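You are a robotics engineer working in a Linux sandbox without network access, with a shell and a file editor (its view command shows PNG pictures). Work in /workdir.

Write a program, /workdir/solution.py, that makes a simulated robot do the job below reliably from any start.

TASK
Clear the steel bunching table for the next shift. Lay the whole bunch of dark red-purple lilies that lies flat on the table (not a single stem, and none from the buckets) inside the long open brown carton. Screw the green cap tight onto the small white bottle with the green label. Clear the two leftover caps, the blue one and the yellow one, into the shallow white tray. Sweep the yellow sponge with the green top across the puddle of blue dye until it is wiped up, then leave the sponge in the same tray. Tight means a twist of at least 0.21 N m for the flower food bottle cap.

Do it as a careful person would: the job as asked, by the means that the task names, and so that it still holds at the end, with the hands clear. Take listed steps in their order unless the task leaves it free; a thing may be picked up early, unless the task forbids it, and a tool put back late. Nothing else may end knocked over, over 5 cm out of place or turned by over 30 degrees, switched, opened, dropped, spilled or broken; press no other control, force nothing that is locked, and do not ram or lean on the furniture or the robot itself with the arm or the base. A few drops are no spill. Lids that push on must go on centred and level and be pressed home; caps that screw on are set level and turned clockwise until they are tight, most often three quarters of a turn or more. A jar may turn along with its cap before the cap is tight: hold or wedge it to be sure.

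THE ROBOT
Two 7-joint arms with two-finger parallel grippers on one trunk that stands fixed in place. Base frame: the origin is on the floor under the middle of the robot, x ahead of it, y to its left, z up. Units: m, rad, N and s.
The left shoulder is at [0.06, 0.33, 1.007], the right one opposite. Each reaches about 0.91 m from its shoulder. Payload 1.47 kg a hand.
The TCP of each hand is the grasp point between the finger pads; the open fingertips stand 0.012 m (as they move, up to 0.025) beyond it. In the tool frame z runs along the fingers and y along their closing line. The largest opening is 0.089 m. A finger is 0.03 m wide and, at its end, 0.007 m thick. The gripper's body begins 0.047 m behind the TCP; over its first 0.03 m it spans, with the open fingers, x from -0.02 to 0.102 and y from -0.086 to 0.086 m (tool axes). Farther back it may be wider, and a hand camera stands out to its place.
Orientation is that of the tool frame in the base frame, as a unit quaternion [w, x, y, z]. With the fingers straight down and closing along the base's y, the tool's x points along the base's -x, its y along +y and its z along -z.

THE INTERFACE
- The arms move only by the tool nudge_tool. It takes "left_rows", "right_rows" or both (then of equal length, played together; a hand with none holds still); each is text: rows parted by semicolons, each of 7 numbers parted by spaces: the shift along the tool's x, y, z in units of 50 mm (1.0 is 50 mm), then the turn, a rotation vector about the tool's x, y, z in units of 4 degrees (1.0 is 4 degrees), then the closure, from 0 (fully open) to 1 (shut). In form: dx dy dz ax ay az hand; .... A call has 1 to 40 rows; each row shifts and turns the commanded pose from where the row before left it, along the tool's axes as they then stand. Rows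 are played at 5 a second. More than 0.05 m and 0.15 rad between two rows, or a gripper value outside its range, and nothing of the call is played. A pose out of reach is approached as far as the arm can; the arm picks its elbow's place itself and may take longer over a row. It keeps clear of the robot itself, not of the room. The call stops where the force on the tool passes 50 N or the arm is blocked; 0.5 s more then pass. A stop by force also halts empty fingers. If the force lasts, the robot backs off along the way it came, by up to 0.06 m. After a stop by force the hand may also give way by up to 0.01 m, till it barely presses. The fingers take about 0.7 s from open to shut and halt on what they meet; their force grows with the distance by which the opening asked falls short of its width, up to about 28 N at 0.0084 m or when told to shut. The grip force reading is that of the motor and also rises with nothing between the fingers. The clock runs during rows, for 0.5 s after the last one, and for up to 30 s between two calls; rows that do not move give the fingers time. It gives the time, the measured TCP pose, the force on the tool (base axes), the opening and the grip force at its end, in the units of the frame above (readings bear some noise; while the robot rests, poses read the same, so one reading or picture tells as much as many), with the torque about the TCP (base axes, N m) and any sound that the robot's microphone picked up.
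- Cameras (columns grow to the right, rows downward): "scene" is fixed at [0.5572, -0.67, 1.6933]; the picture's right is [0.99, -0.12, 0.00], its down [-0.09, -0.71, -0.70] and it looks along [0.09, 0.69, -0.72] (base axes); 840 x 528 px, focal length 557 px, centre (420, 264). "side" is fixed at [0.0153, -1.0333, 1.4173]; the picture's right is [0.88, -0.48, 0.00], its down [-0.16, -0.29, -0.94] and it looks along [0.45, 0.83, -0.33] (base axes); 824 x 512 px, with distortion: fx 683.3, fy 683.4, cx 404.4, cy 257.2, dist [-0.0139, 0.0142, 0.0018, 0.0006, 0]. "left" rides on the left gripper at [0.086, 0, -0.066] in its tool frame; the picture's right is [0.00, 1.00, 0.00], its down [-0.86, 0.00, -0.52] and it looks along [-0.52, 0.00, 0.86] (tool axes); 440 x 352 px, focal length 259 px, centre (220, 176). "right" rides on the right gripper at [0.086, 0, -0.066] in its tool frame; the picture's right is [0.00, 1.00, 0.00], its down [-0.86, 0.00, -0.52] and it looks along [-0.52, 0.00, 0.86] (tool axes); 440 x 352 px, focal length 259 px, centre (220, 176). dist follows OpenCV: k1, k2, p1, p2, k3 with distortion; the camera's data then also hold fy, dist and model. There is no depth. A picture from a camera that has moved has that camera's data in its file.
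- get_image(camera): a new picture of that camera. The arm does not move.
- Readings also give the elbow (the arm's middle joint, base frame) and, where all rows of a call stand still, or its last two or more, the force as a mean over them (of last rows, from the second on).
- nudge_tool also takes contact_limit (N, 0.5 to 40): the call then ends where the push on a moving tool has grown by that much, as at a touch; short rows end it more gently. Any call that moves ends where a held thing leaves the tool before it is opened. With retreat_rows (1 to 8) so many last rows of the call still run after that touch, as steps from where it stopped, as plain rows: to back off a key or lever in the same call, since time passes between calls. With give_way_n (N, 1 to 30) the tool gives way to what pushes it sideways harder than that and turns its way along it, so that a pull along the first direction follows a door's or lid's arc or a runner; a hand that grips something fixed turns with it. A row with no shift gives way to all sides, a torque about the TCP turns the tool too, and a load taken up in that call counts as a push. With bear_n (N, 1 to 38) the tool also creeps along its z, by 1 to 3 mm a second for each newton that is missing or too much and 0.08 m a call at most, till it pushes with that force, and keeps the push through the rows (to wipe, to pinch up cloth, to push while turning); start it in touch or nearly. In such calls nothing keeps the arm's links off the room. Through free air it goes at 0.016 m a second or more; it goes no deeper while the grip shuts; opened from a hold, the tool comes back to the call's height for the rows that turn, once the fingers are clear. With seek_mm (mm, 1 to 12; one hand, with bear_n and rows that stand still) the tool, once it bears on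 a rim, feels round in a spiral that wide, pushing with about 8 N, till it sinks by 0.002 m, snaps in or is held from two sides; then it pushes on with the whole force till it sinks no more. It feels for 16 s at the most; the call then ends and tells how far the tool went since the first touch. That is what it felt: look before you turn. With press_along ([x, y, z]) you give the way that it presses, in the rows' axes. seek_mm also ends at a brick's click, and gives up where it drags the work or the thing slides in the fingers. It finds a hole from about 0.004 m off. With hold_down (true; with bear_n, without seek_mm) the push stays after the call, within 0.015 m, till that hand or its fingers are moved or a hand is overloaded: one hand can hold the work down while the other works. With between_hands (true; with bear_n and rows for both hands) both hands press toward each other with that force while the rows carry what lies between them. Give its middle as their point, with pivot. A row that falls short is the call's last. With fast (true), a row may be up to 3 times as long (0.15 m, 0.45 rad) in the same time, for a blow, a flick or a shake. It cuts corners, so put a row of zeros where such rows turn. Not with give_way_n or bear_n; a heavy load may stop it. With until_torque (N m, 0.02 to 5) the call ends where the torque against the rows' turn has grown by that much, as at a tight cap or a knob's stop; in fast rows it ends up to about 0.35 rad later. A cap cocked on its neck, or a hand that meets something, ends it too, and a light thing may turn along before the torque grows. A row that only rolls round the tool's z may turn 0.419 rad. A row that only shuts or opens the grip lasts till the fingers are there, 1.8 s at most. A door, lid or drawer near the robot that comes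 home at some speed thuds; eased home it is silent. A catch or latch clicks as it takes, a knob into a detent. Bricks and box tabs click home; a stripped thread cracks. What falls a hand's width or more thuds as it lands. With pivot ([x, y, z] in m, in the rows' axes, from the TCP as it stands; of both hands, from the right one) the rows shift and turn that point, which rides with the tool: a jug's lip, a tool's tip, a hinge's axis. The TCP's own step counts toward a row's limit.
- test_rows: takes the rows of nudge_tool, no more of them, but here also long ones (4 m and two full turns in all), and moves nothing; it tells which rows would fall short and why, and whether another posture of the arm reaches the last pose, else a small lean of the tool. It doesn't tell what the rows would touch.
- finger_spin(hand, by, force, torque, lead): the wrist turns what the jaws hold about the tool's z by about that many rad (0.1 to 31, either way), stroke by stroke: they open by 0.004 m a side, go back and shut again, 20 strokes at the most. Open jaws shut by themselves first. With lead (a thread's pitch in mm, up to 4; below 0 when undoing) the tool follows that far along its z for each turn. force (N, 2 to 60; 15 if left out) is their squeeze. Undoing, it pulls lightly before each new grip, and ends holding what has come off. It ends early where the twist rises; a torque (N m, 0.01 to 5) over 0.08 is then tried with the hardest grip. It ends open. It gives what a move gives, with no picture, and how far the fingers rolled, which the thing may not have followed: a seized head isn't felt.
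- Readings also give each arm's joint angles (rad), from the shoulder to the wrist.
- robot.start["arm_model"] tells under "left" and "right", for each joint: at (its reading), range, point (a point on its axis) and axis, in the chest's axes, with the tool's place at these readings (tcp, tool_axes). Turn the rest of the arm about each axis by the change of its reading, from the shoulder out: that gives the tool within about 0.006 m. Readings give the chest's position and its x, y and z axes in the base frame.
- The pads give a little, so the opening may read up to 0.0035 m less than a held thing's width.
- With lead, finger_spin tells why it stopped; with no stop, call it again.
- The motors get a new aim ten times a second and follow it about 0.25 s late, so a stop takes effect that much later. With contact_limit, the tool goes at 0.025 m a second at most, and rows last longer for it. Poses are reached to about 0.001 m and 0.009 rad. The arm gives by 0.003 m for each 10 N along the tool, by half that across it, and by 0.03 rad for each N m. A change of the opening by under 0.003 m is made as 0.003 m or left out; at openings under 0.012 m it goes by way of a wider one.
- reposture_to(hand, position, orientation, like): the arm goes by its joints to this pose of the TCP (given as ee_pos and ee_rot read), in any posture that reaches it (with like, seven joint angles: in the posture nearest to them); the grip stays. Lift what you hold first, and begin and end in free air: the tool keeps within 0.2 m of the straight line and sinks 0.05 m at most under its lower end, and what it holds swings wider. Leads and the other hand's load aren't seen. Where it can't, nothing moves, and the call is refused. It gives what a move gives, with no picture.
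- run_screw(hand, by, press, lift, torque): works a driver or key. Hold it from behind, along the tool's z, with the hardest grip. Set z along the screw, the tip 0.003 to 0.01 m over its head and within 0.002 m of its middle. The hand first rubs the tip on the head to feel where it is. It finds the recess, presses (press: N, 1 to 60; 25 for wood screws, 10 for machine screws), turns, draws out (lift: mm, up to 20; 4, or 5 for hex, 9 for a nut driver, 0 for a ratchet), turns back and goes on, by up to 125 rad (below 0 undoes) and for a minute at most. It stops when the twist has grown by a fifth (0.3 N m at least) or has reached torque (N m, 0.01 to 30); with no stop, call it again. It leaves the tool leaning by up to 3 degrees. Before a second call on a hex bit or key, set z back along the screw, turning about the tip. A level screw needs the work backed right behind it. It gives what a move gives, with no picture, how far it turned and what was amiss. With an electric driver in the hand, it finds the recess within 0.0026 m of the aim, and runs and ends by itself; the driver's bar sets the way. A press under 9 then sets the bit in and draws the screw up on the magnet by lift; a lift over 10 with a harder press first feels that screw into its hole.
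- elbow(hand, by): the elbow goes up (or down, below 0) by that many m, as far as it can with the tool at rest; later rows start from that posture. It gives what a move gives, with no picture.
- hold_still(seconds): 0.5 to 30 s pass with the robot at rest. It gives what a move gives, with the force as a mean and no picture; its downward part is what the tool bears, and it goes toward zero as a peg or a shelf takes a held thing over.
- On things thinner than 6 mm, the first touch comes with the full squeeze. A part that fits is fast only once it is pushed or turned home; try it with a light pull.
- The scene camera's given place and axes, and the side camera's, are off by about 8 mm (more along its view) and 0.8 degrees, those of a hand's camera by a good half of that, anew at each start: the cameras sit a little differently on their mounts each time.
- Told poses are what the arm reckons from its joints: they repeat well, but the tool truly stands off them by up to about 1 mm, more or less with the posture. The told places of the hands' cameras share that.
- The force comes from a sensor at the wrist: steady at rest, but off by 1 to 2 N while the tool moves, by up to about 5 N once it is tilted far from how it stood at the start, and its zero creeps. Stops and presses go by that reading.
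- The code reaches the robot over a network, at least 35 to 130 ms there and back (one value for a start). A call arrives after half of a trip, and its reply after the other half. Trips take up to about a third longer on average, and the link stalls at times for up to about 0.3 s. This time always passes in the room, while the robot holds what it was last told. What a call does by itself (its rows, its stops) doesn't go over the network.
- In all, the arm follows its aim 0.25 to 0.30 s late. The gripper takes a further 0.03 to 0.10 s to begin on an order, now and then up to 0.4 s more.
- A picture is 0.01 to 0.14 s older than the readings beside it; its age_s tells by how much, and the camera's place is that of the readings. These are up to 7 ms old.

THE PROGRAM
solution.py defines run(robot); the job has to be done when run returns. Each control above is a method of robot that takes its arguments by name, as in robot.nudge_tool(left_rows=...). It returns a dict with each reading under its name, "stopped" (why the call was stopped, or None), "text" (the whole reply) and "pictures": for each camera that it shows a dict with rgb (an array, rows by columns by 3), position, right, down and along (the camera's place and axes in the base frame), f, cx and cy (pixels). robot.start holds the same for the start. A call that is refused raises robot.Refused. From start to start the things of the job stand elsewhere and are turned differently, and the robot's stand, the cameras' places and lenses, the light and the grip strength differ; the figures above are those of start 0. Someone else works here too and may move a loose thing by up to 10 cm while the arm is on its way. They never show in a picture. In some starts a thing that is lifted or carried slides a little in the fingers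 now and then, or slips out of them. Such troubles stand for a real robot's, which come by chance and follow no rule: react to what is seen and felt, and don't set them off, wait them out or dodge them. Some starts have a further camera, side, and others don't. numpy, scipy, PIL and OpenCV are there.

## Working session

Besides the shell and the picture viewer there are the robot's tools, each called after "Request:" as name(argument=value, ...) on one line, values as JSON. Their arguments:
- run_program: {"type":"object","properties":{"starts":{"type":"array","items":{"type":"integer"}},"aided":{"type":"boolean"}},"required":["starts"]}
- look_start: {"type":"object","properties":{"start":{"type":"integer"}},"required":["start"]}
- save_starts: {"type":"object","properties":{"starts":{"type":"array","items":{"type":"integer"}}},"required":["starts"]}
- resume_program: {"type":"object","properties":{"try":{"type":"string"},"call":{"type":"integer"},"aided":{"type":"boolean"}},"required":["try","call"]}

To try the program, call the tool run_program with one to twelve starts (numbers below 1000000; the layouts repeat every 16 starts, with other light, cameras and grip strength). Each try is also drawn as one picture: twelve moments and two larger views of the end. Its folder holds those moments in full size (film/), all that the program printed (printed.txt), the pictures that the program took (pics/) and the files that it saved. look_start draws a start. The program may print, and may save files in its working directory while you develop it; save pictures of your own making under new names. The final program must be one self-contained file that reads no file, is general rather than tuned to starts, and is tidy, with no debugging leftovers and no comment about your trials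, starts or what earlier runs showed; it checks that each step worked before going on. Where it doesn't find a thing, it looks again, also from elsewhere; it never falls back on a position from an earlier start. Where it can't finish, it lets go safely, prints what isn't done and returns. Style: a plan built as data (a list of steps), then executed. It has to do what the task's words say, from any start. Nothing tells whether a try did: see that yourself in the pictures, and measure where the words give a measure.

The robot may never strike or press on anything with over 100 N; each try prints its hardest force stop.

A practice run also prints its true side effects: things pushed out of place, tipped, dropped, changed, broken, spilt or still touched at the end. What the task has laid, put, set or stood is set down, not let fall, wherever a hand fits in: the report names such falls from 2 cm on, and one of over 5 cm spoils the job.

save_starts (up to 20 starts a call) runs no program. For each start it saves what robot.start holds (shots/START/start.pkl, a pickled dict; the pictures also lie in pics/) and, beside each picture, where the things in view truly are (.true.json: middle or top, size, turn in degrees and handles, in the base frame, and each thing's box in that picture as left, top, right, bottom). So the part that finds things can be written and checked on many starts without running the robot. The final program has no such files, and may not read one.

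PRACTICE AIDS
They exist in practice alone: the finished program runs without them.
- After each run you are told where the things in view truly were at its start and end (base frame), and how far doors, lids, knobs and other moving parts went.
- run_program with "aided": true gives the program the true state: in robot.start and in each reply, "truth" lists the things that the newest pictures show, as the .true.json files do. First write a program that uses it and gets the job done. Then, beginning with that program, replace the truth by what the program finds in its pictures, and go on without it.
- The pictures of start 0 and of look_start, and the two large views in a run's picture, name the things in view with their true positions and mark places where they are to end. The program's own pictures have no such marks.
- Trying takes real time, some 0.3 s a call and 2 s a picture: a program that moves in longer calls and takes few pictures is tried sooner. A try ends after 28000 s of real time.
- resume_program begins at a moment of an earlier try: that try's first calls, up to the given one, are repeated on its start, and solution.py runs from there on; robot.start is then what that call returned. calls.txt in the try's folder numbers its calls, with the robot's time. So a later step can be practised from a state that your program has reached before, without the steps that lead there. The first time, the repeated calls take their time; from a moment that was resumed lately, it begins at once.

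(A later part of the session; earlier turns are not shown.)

```bash
cd /workdir; ls; cat dev/t12.py; cat src/30_vision.py
```

```text
bak
dev
out
pics
runs
shots
solution.py
src
start0
exec(open('/workdir/dev/rl.py').read().split("if __name__")[0])
V=views('/workdir/runs/016_start400006'); ims=[]; ns=[324,331,341,366]
for n in ns:
    v=V[n]; u=v.pixel(np.array([.575,.069,.876])); h=50 if n!=366 else 100
    ims.append(cv2.resize(cv2.getRectSubPix(v.rgb,(2*h,2*h),tuple(map(float,u))),(352,352),interpolation=cv2.INTER_CUBIC))
s=[n for n,v in V.items() if 'seat_cap' in v.meta['who'][-1]]; print(s)
ims+=[V[n].rgb[:,44:396] for n in s[:2]]
sheet(ims,3,labels=ns+s)
# ---------------------------------------------------------------- seeing

# Hue from, hue to (OpenCV's 0 to 180), least saturation, least value.
COLOURS = {
    "green": (54, 84, 80, 45),
    "blue": (100, 120, 110, 55),
    "yellow": (20, 31, 150, 110),
    "brown": (11, 21, 75, 70),
    "stem": (30, 56, 100, 25),
    "bloom": (160, 186, 130, 30),
    "dye": (96, 120, 38, 40),
}
SEARCH_X, SEARCH_Y = (0.25, 1.2), (-0.75, 0.75)


class View:
    """One picture of a hand camera, with the place from which it was taken."""

    def __init__(self, side, picture, fingers, mount):
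        self.side = side
        self.f, self.centre = picture["f"], np.array([picture["cx"], picture["cy"]]) - 0.5
        self.told_at = np.array(picture["position"], float)
        self.told_axes = np.column_stack([picture[k] for k in ("right", "down", "along")])
        self.remount(mount)
        self.rgb = self.balanced(np.ascontiguousarray(picture["rgb"], np.uint8))
        smooth = cv2.GaussianBlur(self.rgb, (0, 0), 0.7)
        self.grey = smooth.mean(axis=2)
        self.hsv = cv2.cvtColor(smooth.clip(0, 255).astype(np.uint8), cv2.COLOR_RGB2HSV)
        self.free = np.ones(self.grey.shape, np.uint8)
        for ball in fingers:
            radius = self.f * (ball[3] + 0.007) / ((ball[:3] - self.at) @ self.axes[:, 2])
            cv2.circle(self.free, [int(v) for v in self.pixel(ball[:3])], int(radius), 0, -1)

    @staticmethod
    def balanced(rgb):
        """Takes the colour cast out, judging by the grey and white parts of the picture."""
        hsv = cv2.cvtColor(rgb, cv2.COLOR_RGB2HSV)
        neutral = rgb[(hsv[..., 1] < 75) & (hsv[..., 2] > 70) & (hsv[..., 2] < 250)].astype(float)
        cast = np.median(neutral / neutral.mean(1, keepdims=True), 0) if len(neutral) > 500 else 1
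        return (rgb / cast).astype(np.float32)

    def remount(self, mount):
        """Corrects the camera's told place by a shift and a turn in its own axes."""
        self.at = self.told_at + self.told_axes @ mount[:3]
        self.axes = self.told_axes @ turn(mount[3:])

    def pixel(self, points):
        seen = (points - self.at) @ self.axes
        return self.centre + self.f * seen[..., :2] / np.maximum(seen[..., 2:], 1e-3)

    def on_level(self, pixels, z):
        """Where the rays through these pixels meet the height z."""
        flat = (np.asarray(pixels, float) - self.centre) / self.f
        rays = flat @ self.axes[:, :2].T + self.axes[:, 2]
        return self.at + rays * ((z - self.at[2]) / np.minimum(rays[..., 2], -1e-3))[..., None]

    def sample(self, image, points):
        """The image's values at a 2D array of points in the room; zero outside the picture."""
        uv = self.pixel(points).clip(-9, 9999).astype(np.float32)
        return cv2.remap(image.astype(np.float32), uv[..., 0], uv[..., 1], cv2.INTER_LINEAR)

    def shows(self, points):
        return self.sample(self.free, np.atleast_2d(points)[None])[0] > 0.99

    def grain(self, point):
        """The size of a pixel at that point."""
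        return (point - self.at) @ self.axes[:, 2] / self.f

    def mask(self, colour):
        low, high, saturation, value = COLOURS[colour]
        hue, s, v = np.moveaxis(self.hsv.astype(int), 2, 0)
        return (((hue - low) % 180 <= high - low) & (s >= saturation) & (v >= value)) * self.free

    def edges(self, points, normals, span, image=None):
        """How far along each normal the strongest edge lies, and its strength.

        With a one-channel image, only edges where it rises along the normal count."""
        steps = np.linspace(-span, span, 41)
        lines = points[:, None] + steps[None, :, None] * normals[:, None]
        per_pixel = self.grain(points.mean(0)) / (steps[1] - steps[0])
        values = self.sample(self.rgb if image is None else image, lines)
        slope = gaussian_filter1d(values, max(0.6 * per_pixel, 0.7), axis=1, order=1, mode="nearest")
        slope = norm(slope) if image is None else slope
        peak = slope.argmax(1)
        near = abs(np.arange(len(steps)) - peak[:, None]) <= max(1.5 * per_pixel, 1)
        weight = np.maximum(slope - 0.7 * slope.max(1, keepdims=True), 0) * near + 1e-9
        usable = (self.sample(self.free, lines).min(1) > 0.99) & (peak > 2) & (peak < len(steps) - 3)
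        return weight @ steps / weight.sum(1), slope.max(1).clip(0) * per_pixel * usable


def disc(size):
    return cv2.getStructuringElement(cv2.MORPH_ELLIPSE, (size, size))


def blobs(mask, opening=3):
    """The outlines of a mask's patches in pixels, largest first."""
    mask = cv2.morphologyEx(mask, cv2.MORPH_OPEN, disc(opening))
    outlines = cv2.findContours(mask, cv2.RETR_EXTERNAL, cv2.CHAIN_APPROX_NONE)[0]
    return [c[:, 0] for c in sorted(outlines, key=cv2.contourArea, reverse=True) if len(c) > 12]


def bounding_box(points):
    """The middle, the long and short side, the heading and the filled share of a level outline."""
    flat = (1000 * points[:, :2]).astype(np.float32)
    middle, (a, b), angle = cv2.minAreaRect(flat)
    return (at_height(np.divide(middle, 1000), points[0, 2]), max(a, b) / 1000, min(a, b) / 1000,
            np.radians(angle if a > b else angle + 90), cv2.contourArea(flat) / max(a * b, 1))


def robust_fit(terms, values, weights, tolerance):
    """Linear least squares that discounts outliers; also gives the share of rows that agree."""
    trust = weights
    for scale in (4, 2, 1, 1):
        answer = np.linalg.lstsq(terms * trust[:, None], values * trust, rcond=1e-3)[0]
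        miss = (terms @ answer - values) / tolerance
        trust = weights / (1 + (miss / scale) ** 2)
    return answer, np.mean((abs(miss) < 1.5) & (weights > 0.3))


def fit_circle(view, centre, radius, image=None, arc=np.pi):
    """Fits a level circle to the picture's edges, using the arc that faces away from the camera."""
    normals = level(heading(centre - view.at) + np.linspace(-arc, arc, 48))
    share = 0.0
    for span in (0.003, 0.0015, 0.0015):
        grain = view.grain(centre)
        offsets, strength = view.edges(centre + radius * normals, normals, span + 2 * grain, image)
        terms = np.column_stack([normals[:, :2], np.ones(len(normals))])
        step, share = robust_fit(terms, offsets, np.minimum(strength / 12, 1), 0.4 * grain + 1e-4)
        centre, radius = centre + [step[0], step[1], 0], radius + step[2]
    return centre, radius, share


def fit_rectangle(views, thing, size, spans):
    """Fits a level rectangle of a known size to the edges in several pictures."""
    along = np.linspace(-0.44, 0.44, 30)
    sides = [(np.array(n), np.array(t)) for n, t in (((1, 0, 0), (0, 1, 0)), ((0, 1, 0), (1, 0, 0)))]
    outline = np.array([(s * n / 2 + a * t) * size for n, t in sides for s in (1, -1) for a in along])
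    facing = np.array([s * n for n, _ in sides for s in (1, -1) for _ in along], float)
    terms = np.tile(np.column_stack([facing[:, :2], np.cross(outline, facing)[:, 2] / size[0]]),
                    (len(views), 1))
    for span in spans:
        normals = facing @ turn(thing.yaw * UP).T
        offsets, strength = np.hstack([v.edges(thing.place(outline), normals, span) for v in views])
        step, _ = robust_fit(terms, offsets, np.minimum(strength / 8, 1), 0.002)
        thing = Thing(thing.place([step[0], step[1], 0]), thing.yaw + step[2] / size[0])
    return thing


def level_map(views, z, evidence, cell):
    """Evidence from the pictures, laid onto a map of the height z and averaged."""
    x, y = np.meshgrid(np.arange(*SEARCH_X, cell), np.arange(*SEARCH_Y, cell))
    points = np.dstack([x, y, np.full_like(x, z)])
    total = sum(view.sample(evidence(view) * view.free, points) for view in views)
    count = sum(view.sample(view.free, points) for view in views)
    return points, total / np.maximum(count, 1)


def outline_score(chart, outline, cell):
    """For each cell of a map, the mean evidence along an outline drawn round it."""
    reach = int(norm(outline).max() / cell) + 2
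    kernel = np.zeros((2 * reach + 1,) * 2, np.uint8)
    corners = np.round(16 * (outline[:, :2] / cell + reach)).astype(np.int32)
    cv2.polylines(kernel, [corners], True, 255, 1, cv2.LINE_AA, 4)
    return cv2.filter2D(chart, -1, kernel / np.float32(kernel.sum()), borderType=cv2.BORDER_CONSTANT)


def find_rim(views, z, size, edges, lining, yaws):
    """The rectangle at the height z with the most edges along it and lining inside, and its score."""
    points, edge_chart = level_map(views, z, edges, 0.0015)
    points, edge_chart = points[::2, ::2], cv2.GaussianBlur(edge_chart, (0, 0), 1)[::2, ::2]
    lining_chart = level_map(views, z, lining, 0.0015)[1][::2, ::2]
    corners = np.array([(1, 1, 0), (-1, 1, 0), (-1, -1, 0), (1, -1, 0)]) / 2
    best = (0.0, None)
    for yaw in yaws:
        score = outline_score(edge_chart, corners * (size - WALL) @ turn(yaw * UP).T, 0.003)
        score *= outline_score(lining_chart, corners * (size - 0.03) @ turn(yaw * UP).T, 0.003) > 0.6
        if score.max() > best[0]:
            best = (score.max(), Thing(points.reshape(-1, 3)[score.argmax()], yaw))
    return best


def white_lines(view):
    ridge = cv2.morphologyEx(view.grey, cv2.MORPH_TOPHAT, disc(9))
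    return np.clip(8 * ridge / (view.grey + 20) - 0.15, 0, 1) * (view.hsv[..., 1] < 45) * (view.grey > 100)


def brown_edges(view):
    slope = np.hypot(*np.gradient(view.grey))
    return np.clip(30 * slope / (view.grey + 20) - 0.2, 0, 1) * cv2.dilate(view.mask("brown"), disc(5))


def greenness(view):
    red, green, blue = np.moveaxis(cv2.GaussianBlur(view.rgb, (0, 0), 0.7), 2, 0)
    return np.maximum(green - np.maximum(red, blue), 0)


def green_lines(view):
    ridge = cv2.morphologyEx(greenness(view), cv2.MORPH_TOPHAT, disc(15))
    return cv2.dilate(np.clip(ridge / 14 - 0.3, 0, 1), disc(3))


def whiteness(view):
    return view.rgb.min(axis=2)


def find_tray(views, table):
    score, tray = find_rim(views, table + TRAY_SIZE[2], TRAY_SIZE, white_lines,
                           lambda view: view.hsv[..., 1] < 60, angles(-90, 88, 2))
    return tray if score > 0.3 else None


def find_carton(views, table):
    score, carton = find_rim(views, table + CARTON_SIZE[2], CARTON_SIZE, brown_edges,
                             lambda view: view.mask("brown"), angles(50, 130, 1))
    return fit_rectangle(views, carton, CARTON_SIZE, (0.009, 0.006)) if score > 0.3 else None


def find_sponge(view, z):
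    """The sponge, by its green top at the height z."""
    for outline in blobs(view.mask("green"), 5):
        middle, long, short, yaw, filled = bounding_box(view.on_level(outline, z))
        if abs(long - SPONGE_SIZE[0]) < 0.014 and abs(short - SPONGE_SIZE[1]) < 0.011 and filled > 0.8:
            return fit_rectangle([view], Thing(middle, yaw), SPONGE_SIZE, (0.005,))
    return None


def round_patches(view, colour, z):
    """Guesses for the middle of a cap's top: the far ends of patches that are as wide as a cap."""
    cell = 0.002
    points, chart = level_map([view], z, lambda v: cv2.morphologyEx(v.mask(colour), cv2.MORPH_CLOSE, disc(5)), cell)
    depth = cell * cv2.distanceTransform(np.uint8(chart > 0.5), cv2.DIST_L2, cv2.DIST_MASK_PRECISE)
    peaks = (depth >= cv2.dilate(depth, disc(9))) & (abs(depth - CAP_RADIUS) < 0.005)
    steps = np.arange(0, 0.04, 0.0005)
    for column, row in cv2.connectedComponentsWithStats(np.uint8(peaks))[3][1:].astype(int):
        middle = points[row, column]
        away = level(heading(middle - view.at))
        inside = view.sample(view.mask(colour), (middle + steps[:, None] * away)[None])[0] > 0.5
        yield middle + away * (steps[np.argmin(inside | (steps < 0.014))] - CAP_RADIUS)


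def find_cap(view, colour, z, expected=()):
    """A cap that lies flat with its top at about the height z."""
    best = (0.6, None)
    guesses = [at_height(point, z) for point in expected] + list(round_patches(view, colour, z))
    for guess, image in product(guesses, (None, 255 - view.hsv[..., 1])):
        centre, radius, share = fit_circle(view, guess, CAP_RADIUS, image, arc=1.75)
        filled = view.sample(view.mask(colour), (centre + 0.8 * CAP_RADIUS * level(angles(0, 345, 15)))[None]).mean()
        share *= 1 if image is None else 0.8
        if abs(radius - CAP_RADIUS) < 0.003 and filled > 0.7 and share > best[0]:
            best = (share, Thing(centre))
    return best[1]


def find_held_cap(view, expected):
    """The top of the green cap between the fingers, by the two stretches of outline that they leave free."""
    far = level(heading(expected - view.at) + angles(-55, 55, 5))
    outward = np.vstack([far, -far])
    outline = CAP_RADIUS * outward - CAP_HEIGHT * np.repeat([0, 1], len(far))[:, None] * UP
    centres = expected + grid(0.012, 81)
    inner, outer = (view.sample(greenness(view), centres[:, None] + outline + r * outward) for r in (-0.0007, 0.0007))
    best = (inner - outer).mean(1).argmax()
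    return centres[best] if np.mean(outer[best] < 0.7 * inner[best]) > 0.4 else None


def find_bottle(view, table):
    """The open bottle, by the white rim round its darker mouth, over the green collar."""
    ring, cell = level(angles(0, 350, 10)), 0.0015
    points, white = level_map([view], table + BOTTLE_HEIGHT, whiteness, cell)
    collars = level_map([view], table + COLLAR_HEIGHT, green_lines, cell)[1]
    rim, inside = (outline_score(white, ring * (MOUTH_RADIUS + r), cell) for r in (0.001, -0.004))
    collar = cv2.dilate(outline_score(collars, ring * COLLAR_RADIUS, cell), disc(3))
    score = (rim - inside) / (rim + 40) * collar
    if score.max() < 0.07:
        return None
    centres = points.reshape(-1, 3)[score.argmax()] + grid(0.003, 25)
    rim, inside = (view.sample(whiteness(view), centres[:, None] + ring * (MOUTH_RADIUS + r))
                   for r in (0.0008, -0.0008))
    best = np.sqrt((rim - inside).clip(0) / (rim + 40)).mean(1).argmax()
    colourless = view.sample(view.hsv[..., 1], (centres[best] + ring * 0.7 * MOUTH_RADIUS)[None])[0] < 70
    return Thing(centres[best]) if np.mean(colourless & (rim[best] > inside[best] + 2)) > 0.75 else None


def find_bunch(view, z):
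    """The lying bunch whose balance point is at the height z, headed toward its blooms."""
    blooms = view.mask("bloom")
    plant = view.mask("stem") | blooms
    count, labels = cv2.connectedComponents(cv2.dilate(plant, disc(9)))
    for label in sorted(range(1, count), key=lambda k: -np.sum(labels == k))[:5]:
        rows, columns = np.nonzero((labels == label) & (plant > 0))
        pixels, red = np.column_stack([columns, rows]), blooms[rows, columns] > 0
        if red.sum() < 200 or (~red).sum() < 800:
            continue
        points = view.on_level(pixels, z)
        bunch = Thing(points.mean(0), heading(points[red].mean(0) - points[~red].mean(0)))
        for _ in range(4):
            along, across, _ = bunch.local(points).T
            end = np.percentile(along, 0.1)
            stems = (along > end + 0.01) & (along < end + BUNCH_BALANCE + 0.02)
            if stems.sum() < 50:
                break
            slope, side = np.polyfit(along[stems] - end - BUNCH_BALANCE, across[stems], 1)
            bunch = Thing(bunch.place([end + BUNCH_BALANCE, side, 0]), bunch.yaw + np.arctan(slope))
            points = view.on_level(pixels, z + BUNCH_SLOPE * bunch.local(points)[:, 0].clip(-0.3, 0.3))
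        else:
            along, across, _ = bunch.local(points).T
            if -0.03 < np.ptp(along) - BUNCH_LENGTH < 0.08 and 0.004 < across[stems].std() < 0.012:
                return bunch
    return None


def stems_offset(view, bunch):
    """How far the bare stems lie from where they are expected, along and across them."""
    along, across = np.meshgrid(np.arange(-BUNCH_BALANCE - 0.05, -0.02, 0.002), np.linspace(-0.04, 0.04, 81))
    points = bunch.place(np.dstack([along, across, BUNCH_SLOPE * along]))
    middles, tops = (view.sample(view.mask("stem"), points + height * UP) > 0.5 for height in (0, 0.01))
    middles &= along > -0.13
    if min(middles.sum(), tops.sum()) < 300 or across[middles].std() > 0.014:
        return None
    return np.percentile(along[tops], 0.3) + BUNCH_BALANCE, np.median(across[middles])


def coloured_points(view, colour, z):
    rows, columns = np.nonzero(cv2.morphologyEx(view.mask(colour), cv2.MORPH_OPEN, disc(3)))
    return view.on_level(np.column_stack([columns, rows]), z)


def calibrate(sightings, table):
    """Solves for the hand cameras' mounts and the table's height from sightings of the caps.

    A sighting is (view, colour, pixel). Gives the mounts, the height and the usual miss."""
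    sides = ("left", "right")
    colours = sorted({colour for _, colour, _ in sightings})
    guesses = [np.median([view.on_level(pixel, table + CAP_HEIGHT)[:2]
                          for view, seen, pixel in sightings if seen == colour], 0)
               for colour in colours]
    spread = np.tile([0.003, 0.003, 0.005, 0.006, 0.006, 0.006], 2)

    def misses(values):
        errors = []
        for view, colour, pixel in sightings:
            view.remount(values[:12].reshape(2, 6)[sides.index(view.side)])
            top = at_height(values[13:].reshape(-1, 2)[colours.index(colour)], values[12] + CAP_HEIGHT)
            errors.append((view.pixel(top) - pixel) / 0.5)
        return np.concatenate(errors + [values[:12] / spread])

    values = np.concatenate([np.zeros(12), [table], *guesses])
    for loss in ("soft_l1", "cauchy"):
        values = least_squares(misses, values, loss=loss, f_scale=2.0, x_scale=0.005).x
    return dict(zip(sides, values[:12].reshape(2, 6))), values[12], np.median(abs(misses(values)[:-12])) / 2
```

View /workdir/out/m.png

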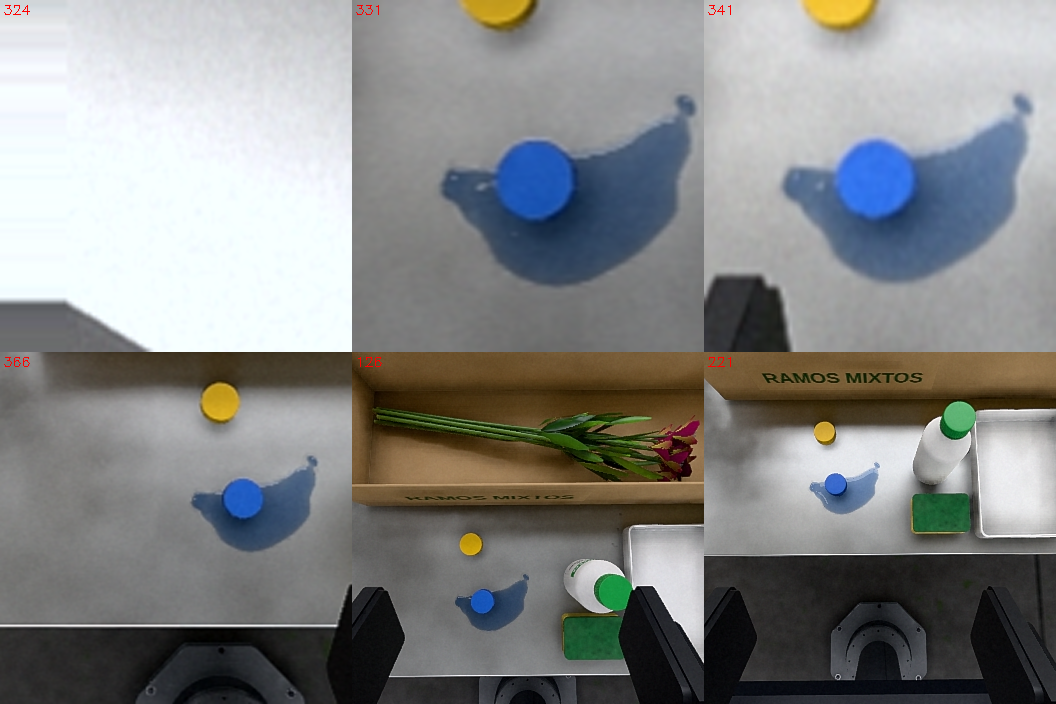

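```bash
cd /workdir; cat src/10_head.py src/40_motion.py
```

```text
"""Clears the bunching table: lilies into the carton, the green cap onto the bottle,
the spare caps into the tray, the dye wiped up and the sponge left in the tray.

Things are found with the two hand cameras, whose mounts are calibrated on the way.
Grasps and paths are chosen against a simple model of the hands and the table.
The job itself is the list PLAN at the end of the file.
"""
from contextlib import suppress
from dataclasses import dataclass
from functools import partial
from itertools import product

import cv2
import numpy as np
from scipy.ndimage import gaussian_filter1d
from scipy.optimize import least_squares, minimize
from scipy.sparse.csgraph import dijkstra
from scipy.spatial.transform import Rotation

# Sizes of the things, in m.
CAP_RADIUS, CAP_HEIGHT = 0.019, 0.016
BOTTLE_RADIUS, BOTTLE_HEIGHT = 0.034, 0.168
MOUTH_RADIUS, COLLAR_RADIUS, COLLAR_HEIGHT = 0.0148, 0.0175, 0.150
CAPPED_HEIGHT = 0.174
CARTON_SIZE = np.array([0.66, 0.22, 0.125])
TRAY_SIZE = np.array([0.22, 0.16, 0.035])
SPONGE_SIZE = np.array([0.092, 0.063, 0.032])
WALL = 0.004                # of the carton and the tray, and their floors
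BUNCH_LENGTH = 0.545
BUNCH_BALANCE = 0.24        # from the cut ends to the balance point
BUNCH_SLOPE = 0.10          # a lying bunch rises toward its blooms
STEMS_HEIGHT = 0.038        # of the stems' middle at the balance point

UP = np.array([0.0, 0.0, 1.0])


class StepFailed(Exception):
    """A step did not work; the message says why."""


# ---------------------------------------------------------------- geometry

def turn(vector):
    return Rotation.from_rotvec(vector).as_matrix()


def turn_vector(matrix):
    return Rotation.from_matrix(matrix).as_rotvec()


def norm(vector):
    return np.linalg.norm(vector, axis=-1)


def unit(vector):
    return vector / norm(vector)[..., None]


def wrap(angle, period=2 * np.pi):
    return (angle + period / 2) % period - period / 2


def level(angle):
    """The horizontal unit vector (or vectors) with that heading."""
    return np.stack([np.cos(angle), np.sin(angle), np.zeros_like(angle)], axis=-1)


def heading(vector):
    return float(np.arctan2(vector[1], vector[0]))


def at_height(point, z):
    return np.array([point[0], point[1], z])


def angles(first, last, step):
    """From first to last degrees, in rad."""
    return np.radians(np.arange(first, last + 1e-6, step))


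def grid(reach, count):
    """Level offsets that fill a square."""
    return np.array([(x, y, 0) for x, y in product(np.linspace(-reach, reach, count), repeat=2)])


# A pose is [x, y, z, spin, lean x, lean y]: the fingers point down with the tool's x at the
# heading spin, and are then swung out by the lean's length (rad) in the lean's direction.

def axes_of(poses):
    x = level(poses[..., 3])
    down = np.broadcast_to(-UP, x.shape)
    swing = np.stack([poses[..., 5], -poses[..., 4], np.zeros_like(poses[..., 4])], axis=-1)
    return turn(swing) @ np.stack([x, np.cross(down, x), down], axis=-1)


def pose_of(position, axes):
    z = axes[:, 2]
    lean = np.arccos(np.clip(-z[2], -1, 1)) * level(heading(z))
    return np.array([*position, heading(turn(np.cross(UP, lean)) @ axes[:, 0]), *lean[:2]])


def pose_at(point, spin, tilt=0.0, offset=(0, 0, 0), toward=None):
    """The pose that has point at that offset in the tool frame; it leans along spin unless told."""
    pose = np.array([*point, spin, *(tilt * level(spin if toward is None else toward)[:2])])
    return shifted(pose, -axes_of(pose) @ offset)


def swung(pose, pivot, angle):
    """The pose, turned about the vertical through pivot."""
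    spin = turn(angle * UP)
    return np.array([*(pivot + spin @ (pose[:3] - pivot)), pose[3] + angle, *(spin[:2, :2] @ pose[4:])])


def shifted(poses, shift):
    return poses + np.concatenate([shift, np.zeros_like(shift)], axis=-1)


def raised(poses, height):
    return shifted(poses, height * UP)


def travel(change):
    """The size of a change of pose, with turns counted by the way of the hand's outer parts."""
    return np.maximum(norm(change[..., :3]), 0.25 * (abs(change[..., 3]) + norm(change[..., 4:])))


def path_through(poses, step):
    """Poses at most a step apart along the straight legs between these, without the first."""
    return np.concatenate([np.linspace(a, b, int(travel(b - a) / step) + 2)[1:]
                           for a, b in zip(poses, poses[1:])])


@dataclass
class Thing:
    """Where a thing is: the middle of its top (the balance point of the bunch) and its heading."""
    at: np.ndarray
    yaw: float = 0.0

    def local(self, points):
        return (points - self.at) @ turn(self.yaw * UP)

    def surrounds(self, points, size):
        return np.all(abs(self.local(points))[..., :2] < size[:2] / 2, axis=-1)

    def place(self, offsets):
        return self.at + np.asarray(offsets) @ turn(self.yaw * UP).T


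# ---------------------------------------------------------------- clearance

OPEN = 0.089
UPPER_ARM, FOREARM = 0.298, 0.351
FOREARM_CRANK = 0.22        # rad between the forearm's axis and the line from elbow to wrist
WRIST_BACK, WRIST_ASIDE = 0.247, 0.076
SPIN_LIMIT = np.radians(125)
REST_POSTURE = [0.0, -0.8, 0.0, 2.2, 0.0, 1.1, 0.0]
CAMERA_AT, CAMERA_CLEAR_RAY = np.array([0.086, 0, -0.066]), np.array([-0.34, 0, 0.94])


def fingertip(width):
    """How far the fingertips stand beyond the TCP at that opening."""
    return np.sqrt(0.055 ** 2 - (width / 2 - 0.009) ** 2) - 0.030


def finger_balls(width):
    """The fingers as balls [x, y, z, radius] in the tool frame."""
    y, z = width / 2, fingertip(width)
    one = [(x, y + r, z - back, r)
           for back, r, xs in ((0.004, 0.004, (-0.012, 0, 0.012)), (0.014, 0.004, (-0.012, 0.012)),
                               (0.024, 0.005, (-0.011, 0, 0.011)), (0.036, 0.008, (-0.008, 0.008)))
           for x in xs]
    one += [(0, y + 0.014, z - 0.050, 0.015), (0, y + 0.026, z - 0.061, 0.015)]
    return np.concatenate([one, np.multiply(one, (1, -1, 1, 1))])


def hand_balls(width):
    """The whole hand, with its camera, as balls in the tool frame."""
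    side = [(0, width / 4 + 0.03, fingertip(width) / 2 - 0.076, 0.016), (0, 0.028, -0.067, 0.022),
            (0, 0.025, -0.090, 0.028), (0, 0.018, -0.115, 0.033), (0, 0.008, -0.140, 0.038),
            (0, 0.012, -0.165, 0.038), (-0.042, 0.008, -0.095, 0.016), (-0.042, 0.008, -0.11, 0.016)]
    middle = [(0, 0, -0.067, 0.022), (0, 0, -0.2, 0.04), (0, 0, -0.24, 0.048),
              (0.092, 0, -0.076, 0.019), (0.07, 0, -0.098, 0.012), (0.05, 0, -0.117, 0.012)]
    return np.concatenate([finger_balls(width), side, np.multiply(side, (1, -1, 1, 1)), middle])


@dataclass
class Block:
    """An upright prism with a rounded rectangle for its plan; if hollow, only its walls."""
    top: Thing
    half: tuple = (0.0, 0.0)
    rounding: float = 0.0
    height: float = 2.0
    hollow: bool = False

    def plan_distance(self, points):
        beyond = abs(self.top.local(points)[..., :2]) - self.half
        outside = norm(np.maximum(beyond, 0)) + np.minimum(beyond.max(-1), 0) - self.rounding
        return abs(outside + WALL / 2) - WALL / 2 if self.hollow else outside

    def distance(self, points):
        aside = self.plan_distance(points)
        above = abs(points[..., 2] - self.top.at[2] + self.height / 2) - self.height / 2
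        return np.hypot(aside.clip(0), above.clip(0)) + np.maximum(aside, above).clip(None, 0)


def gaps(blocks, centres, radii):
    """The distance of each ball from the nearest block."""
    return np.min([block.distance(centres) for block in blocks], axis=0) - radii


def cheapest_chain(costs, is_free):
    """The cheapest chain of nodes from the first to the last over free links, or None."""
    checked, last = set(), len(costs) - 1
    for _ in range(500):
        totals, onward = dijkstra(costs, indices=last, return_predecessors=True)
        if np.isinf(totals[0]):
            break
        chain = [0]
        while chain[-1] != last:
            chain.append(onward[chain[-1]])
        links = set(zip(chain, chain[1:])) - checked
        blocked = [link for link in links if not is_free(*link)]
        if not blocked:
            return chain
        checked |= links
        for a, b in blocked:
            costs[[a, b]] *= 1.1
            costs[:, [a, b]] *= 1.1
            costs[a, b] = costs[b, a] = np.inf
    return None


# ---------------------------------------------------------------- moving

class Arm:
    """One arm with its hand and camera."""

    def __init__(self, job, side):
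        self.job, self.side = job, side
        self.sign = 1 if side == "left" else -1
        start = job.robot.start
        self.shoulder = np.add(start["chest position"], start["arm_model"][side]["point"][0])
        self.asked_width = OPEN
        self.holding = None             # the name of what it carries
        self.load = np.zeros((0, 4))    # and that thing as balls in the tool frame
        self.taken_at = None            # the pose in which it took the thing
        self.taken_from = None          # and where the thing lay then
        self.mount = np.zeros(6)
        self.rest = pose_at(self.shoulder + [0.34, 0.12 * self.sign, 0.21], 0.0, np.radians(38))

    def read(self, name):
        return np.array(self.job.readings[f"{self.side}_{name}"], float)

    @property
    def pose(self):
        w, x, y, z = self.read("ee_rot")
        return self.unwound(pose_of(self.read("ee_pos"), Rotation.from_quat([x, y, z, w]).as_matrix()))

    @property
    def other(self):
        return self.job.right if self.side == "left" else self.job.left

    def bearing(self, points):
        return np.arctan2(points[..., 1] - self.shoulder[1], points[..., 0] - self.shoulder[0])

    def twist(self, poses):
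        """The spin, counted from the direction in which the arm reaches."""
        return wrap(poses[..., 3] - self.bearing(poses))

    def unwound(self, poses):
        """The same poses, with the spin on the turn that the last joint can follow."""
        poses = np.array(poses, float)
        poses[..., 3] = self.bearing(poses) + self.twist(poses)
        return poses

    def wrist(self, poses):
        z = axes_of(poses)[..., 2]
        behind = poses[..., :3] - WRIST_BACK * z
        out = behind - self.shoulder
        return behind - WRIST_ASIDE * unit(out - z * np.sum(out * z, axis=-1, keepdims=True))

    def slack(self, poses):
        """How far the arm is from being stretched straight."""
        return UPPER_ARM + FOREARM - norm(self.wrist(poses) - self.shoulder)

    def wrist_bend(self, poses):
        """How far the hand points down from the forearm's axis; at zero the wrist's joints flip over."""
        out, z = self.wrist(poses) - self.shoulder, axes_of(poses)[..., 2]
        span = norm(out)
        fold = np.arccos(np.clip((span ** 2 + FOREARM ** 2 - UPPER_ARM ** 2) / (2 * span * FOREARM), -1, 1))
        forearm_pitch = np.arcsin(out[..., 2] / span) - fold - FOREARM_CRANK
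        return forearm_pitch - np.arctan2(z[..., 2], np.sum(z * unit(out * (1, 1, 0)), axis=-1))

    def within_reach(self, poses, slack=0.02):
        """The poses, drawn toward the shoulder at their height as far as needed."""
        for _ in range(3):
            inward = unit((self.shoulder - self.wrist(poses)) * (1, 1, 0))
            poses = shifted(poses, inward * np.maximum(slack - self.slack(poses), 0)[..., None])
        return poses

    def body(self, poses, width=None, load=None):
        """Centres and radii of balls for the hand, its load, the wrist and the forearm."""
        balls = np.concatenate([hand_balls(float(self.read("grip_width")) if width is None else width),
                                self.load if load is None else load])
        poses = np.atleast_2d(poses)
        hand = poses[:, None, :3] + balls[:, :3] @ np.swapaxes(axes_of(poses), 1, 2)
        wrist = self.wrist(poses)[:, None]
        elbow = (wrist + self.shoulder) / 2 + 0.1 * UP
        forearm = wrist + (elbow - wrist) * np.array([[0.0], [0.25], [0.5]])
        return np.concatenate([hand, forearm], axis=1), np.append(balls[:, 3], [0.06] * 3)

    def clearance(self, poses, blocks, width=None, load=None):
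        return gaps(blocks, *self.body(poses, width, load)).min(axis=1)

    def room_from_other(self, poses):
        (centres, radii), (others, other_radii) = self.body(poses), self.other.body(self.other.pose)
        return (norm(centres[:, :, None] - others) - radii[:, None] - other_radii).min((1, 2))

    def above(self, poses, height):
        return self.within_reach(raised(poses, height), 0.008)

    def ease(self, poses, blocks, width, heights=(0.03, 0.06), load=None):
        """How roomy and reachable the poses and the way down to them are; -inf where they won't do."""
        poses = np.atleast_2d(poses)
        stages = [poses] + [self.above(poses, height) for height in heights]
        room = np.min([self.clearance(stage, blocks, width, load) for stage in stages], axis=0)
        slack, twist = self.slack(poses), abs(self.twist(poses))
        score = (np.minimum(room, 0.02) + 2 * np.minimum(room, 0.008) + 0.4 * np.minimum(slack, 0.03)
                 + 0.03 * np.minimum(self.wrist_bend(poses), 0.2) - 0.002 * twist ** 2)
        return np.where((room > 0.004) & (slack > 0.005) & (twist < SPIN_LIMIT), score, -np.inf)

    def rows_through(self, poses, step):
        """Rows of shifts (m) and turns (rad) in the tool frame, for straight legs through the poses."""
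        here = self.pose
        path = np.vstack([here, path_through([here, *self.unwound(poses)], step)])
        axes = axes_of(path)
        shifts = np.einsum("nij,ni->nj", axes[:-1], np.diff(path[:, :3], axis=0))
        return np.hstack([shifts, turn_vector(np.swapaxes(axes[:-1], 1, 2) @ axes[1:])])

    def spelled(self, rows):
        """The rows as the robot's controls take them."""
        closure = np.clip(1 - self.asked_width / OPEN, 0, 1)
        lines = [" ".join(f"{v:.5f}" for v in (*row[:3] / 0.05, *np.degrees(row[3:]) / 4, closure))
                 for row in rows]
        return {f"{self.side}_rows": "; ".join(lines)}

    def play(self, rows, **options):
        """Plays the rows; gives why it stopped, if so."""
        for first in range(0, len(rows), 40):
            stopped = self.job.call("nudge_tool", **self.spelled(rows[first:first + 40]), **options)["stopped"]
            if self.holding:
                self.watch_load()
            if stopped:
                return stopped
        return None

    def follow(self, poses, step=0.03, **options):
        return self.play(self.rows_through(poses, step), **options)

    def can_follow(self, poses, step):
        reply = self.job.call("test_rows", **self.spelled(self.rows_through(poses, step)))
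        return f"{self.side} hand would fall short" not in reply

    def is_at(self, pose, within):
        return norm(self.pose[:3] - pose[:3]) < within

    def move(self, *poses, step=0.03, **options):
        """As follow, where nothing should stop the hand."""
        stopped = self.follow(poses, step, **options)
        if stopped or not self.is_at(poses[-1], 0.008):
            raise StepFailed(f"the {self.side} hand did not get there: {stopped or 'it fell short'}")

    def route(self, goal, margin):
        """A short path to the goal that keeps the margin, but for near its ends; loads travel low."""
        ends, blocks = np.array([self.pose, self.unwound(goal)]), self.job.blocks()
        room, slack = self.clearance(ends, blocks), self.slack(ends)
        least_bend = min(0.15, *self.wrist_bend(ends)) - 0.1

        def eased(poses, wanted, at_ends, rate):
            return np.minimum(wanted, (at_ends + rate * travel(poses[:, None] - ends)).min(1))

        def free(poses):
            return ((self.clearance(poses, blocks) > eased(poses, margin, room, 0.2) - 0.002)
                    & (abs(poses[:, 3] - self.bearing(poses)) < np.pi - 0.1)
                    & (self.wrist_bend(poses) > least_bend) & (self.room_from_other(poses) > 0.01))

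        def leg(start, end):
            path = path_through([start, end], 0.018 if self.holding else 0.028)
            return self.within_reach(path, eased(path, 0.015, slack, 0.1))

        def chain_of(nodes, power):
            change = nodes[:, None] - nodes
            height = (nodes[:, None, 2] + nodes[:, 2]) / 2 - ends[:, 2].min()
            costs = (norm(change[..., :3]) + 0.1 * norm(change[..., 3:]) + 0.01) ** power
            chain = cheapest_chain(costs * (1 + 12 * height if self.holding else 1),
                                   lambda a, b: free(leg(nodes[a], nodes[b])).all())
            return chain and nodes[chain]

        random = self.job.random
        searches = [(500, 0.03, margin), (700, 0.08, margin)] if self.holding else [(0, 0, margin), (300, 0.25, margin)]
        searches += [(900, 0.25, margin), (900, 0.25, margin / 2)]
        for count, rise, margin in searches if room[1] > -0.002 else ():
            shares = random.uniform(-0.3, 1.3, (count, 3)).clip(0, 1)[:, [0, 0, 1, 2, 2, 2]]
            detours = random.normal(size=(count, 6)) * random.uniform(-0.2, 1, (count, 1)).clip(0)
            nodes = ends[0] + shares * (ends[1] - ends[0]) + detours * [0.1, 0.1, 0, 0.5, 0.1, 0.1]
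            nodes = self.within_reach(shifted(nodes, rise * random.uniform(0, 1, (count, 1)) ** 2 * UP), 0.01)
            nodes = np.vstack([ends[0], nodes, ends[1]])
            nodes = chain_of(nodes[np.r_[True, free(nodes)[1:-1], True]], 1.5)
            if nodes is not None:
                nodes = chain_of(nodes, 1.0)
                return np.concatenate([leg(start, end) for start, end in zip(nodes, nodes[1:])])
        raise StepFailed(f"there is no clear way for the {self.side} hand")

    def askew(self):
        """How far the first joint is turned away from the direction in which the arm reaches."""
        pose = self.pose
        return abs(self.read("joint angles")[0] + self.sign * self.bearing((self.wrist(pose) + pose[:3]) / 2))

    def go(self, goal, margin=0.02):
        """Goes to a pose in free air, round whatever is in the way.

        An elbow that has sagged to one side is raised, or the first joint would run into its end."""
        for _ in range(3):
            if travel(self.unwound(goal) - self.pose) < 0.003:
                return
            path = self.route(goal, margin)
            for part in np.array_split(path, len(path) // 14 + 1):
                if self.askew() > 0.5:
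                    self.job.call("elbow", hand=self.side, by=0.2)
                if not self.can_follow(part, 0.035):
                    self.unwind()
                    break
                self.move(*part, step=0.035)
            else:
                return
        raise StepFailed(f"the {self.side} arm cannot follow the way")

    def unwind(self):
        """Rises into free air, and goes by the joints to the resting place and posture."""
        if self.holding != "bunch":
            self.follow(self.route(self.above(self.pose, max(self.rest[2] - self.pose[2], 0)), 0.012))
        if self.holding == "bunch" or self.clearance(self.pose, self.job.blocks())[0] < 0.06:
            raise StepFailed(f"the {self.side} arm has no room to unwind")
        x, y, z, w = Rotation.from_matrix(axes_of(self.rest)).as_quat().tolist()
        self.job.call("reposture_to", hand=self.side, position=self.rest[:3].tolist(),
                      orientation=[w, x, y, z], like=REST_POSTURE)

    def park(self):
        """Takes an empty hand to its resting place, and unwinds the arm there if it has got twisted."""
        if not self.holding and travel(self.rest - self.pose) > 0.02:
            self.go(self.rest, margin=0.03)
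            if max(abs(self.read("joint angles") - REST_POSTURE)) > 1.3:
                self.unwind()

    def grip(self, width):
        """Asks for an opening and gives the one that results."""
        self.asked_width = width
        self.play(np.zeros((2, 6)))
        return float(self.read("grip_width"))

    def take_up(self, name, balls):
        """Notes that the hand now carries a thing, given as balls in the base frame."""
        pose = self.pose
        self.holding, self.taken_at, self.taken_from = name, pose, self.job.things[name]
        self.load = np.column_stack([(balls[:, :3] - pose[:3]) @ axes_of(pose), balls[:, 3]])

    def load_middle(self):
        pose = self.pose
        return pose[:3] + axes_of(pose) @ self.load[:, :3].mean(0)

    def lifted(self, height):
        """The pose in which the load was taken, raised till all of it is that high over the table."""
        centres, radii = self.body(self.taken_at)
        return raised(self.taken_at, self.job.table + height - np.min(centres[..., 2] - radii))

    def feels_load(self):
        return self.read("grip_width") > 0.01 and self.read("finger_force") > 1.8

    def watch_load(self):
        """Notes the place under the carried thing as its own, and makes sure that it is still held."""
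        pose, name, thing = self.pose, self.holding, self.taken_from
        swing = axes_of(pose) @ axes_of(self.taken_at).T
        place = pose[:3] + swing @ (thing.at - self.taken_at[:3])
        self.job.things[name] = Thing(at_height(place, thing.at[2]), heading(swing @ level(thing.yaw)))
        if not self.feels_load():
            self.let_go(self.asked_width)
            raise StepFailed(f"the {name} slipped out")

    def let_go(self, width):
        self.holding, self.load = None, np.zeros((0, 4))
        self.grip(width)

    def lower(self, pose, force=2.5, beyond=0.006):
        """Goes down to where the load should touch, and feels for it; gives the height still left."""
        if not self.follow([raised(pose, 0.005)], contact_limit=force + 1.5):
            self.follow([raised(pose, -beyond)], step=0.0012, contact_limit=force)
        return self.pose[2] - pose[2]

    def look(self, past_fingers=True):
        """A new picture; the fingers are masked unless what they hold is to be seen."""
        picture = self.job.robot.get_image(camera=self.side)["pictures"][self.side]
        pose, fingers = self.pose, finger_balls(float(self.read("grip_width")))
        fingers[:, :3] = pose[:3] + fingers[:, :3] @ axes_of(pose).T
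        return View(self.side, picture, fingers if past_fingers else [], self.mount)

    def viewpoint(self, target, distance, spin=0.0, tilt=np.radians(25), toward=None):
        """A pose within reach from which the camera sees the target clear of the fingers."""
        return self.within_reach(pose_at(target, spin, tilt, CAMERA_AT + distance * CAMERA_CLEAR_RAY, toward))
```

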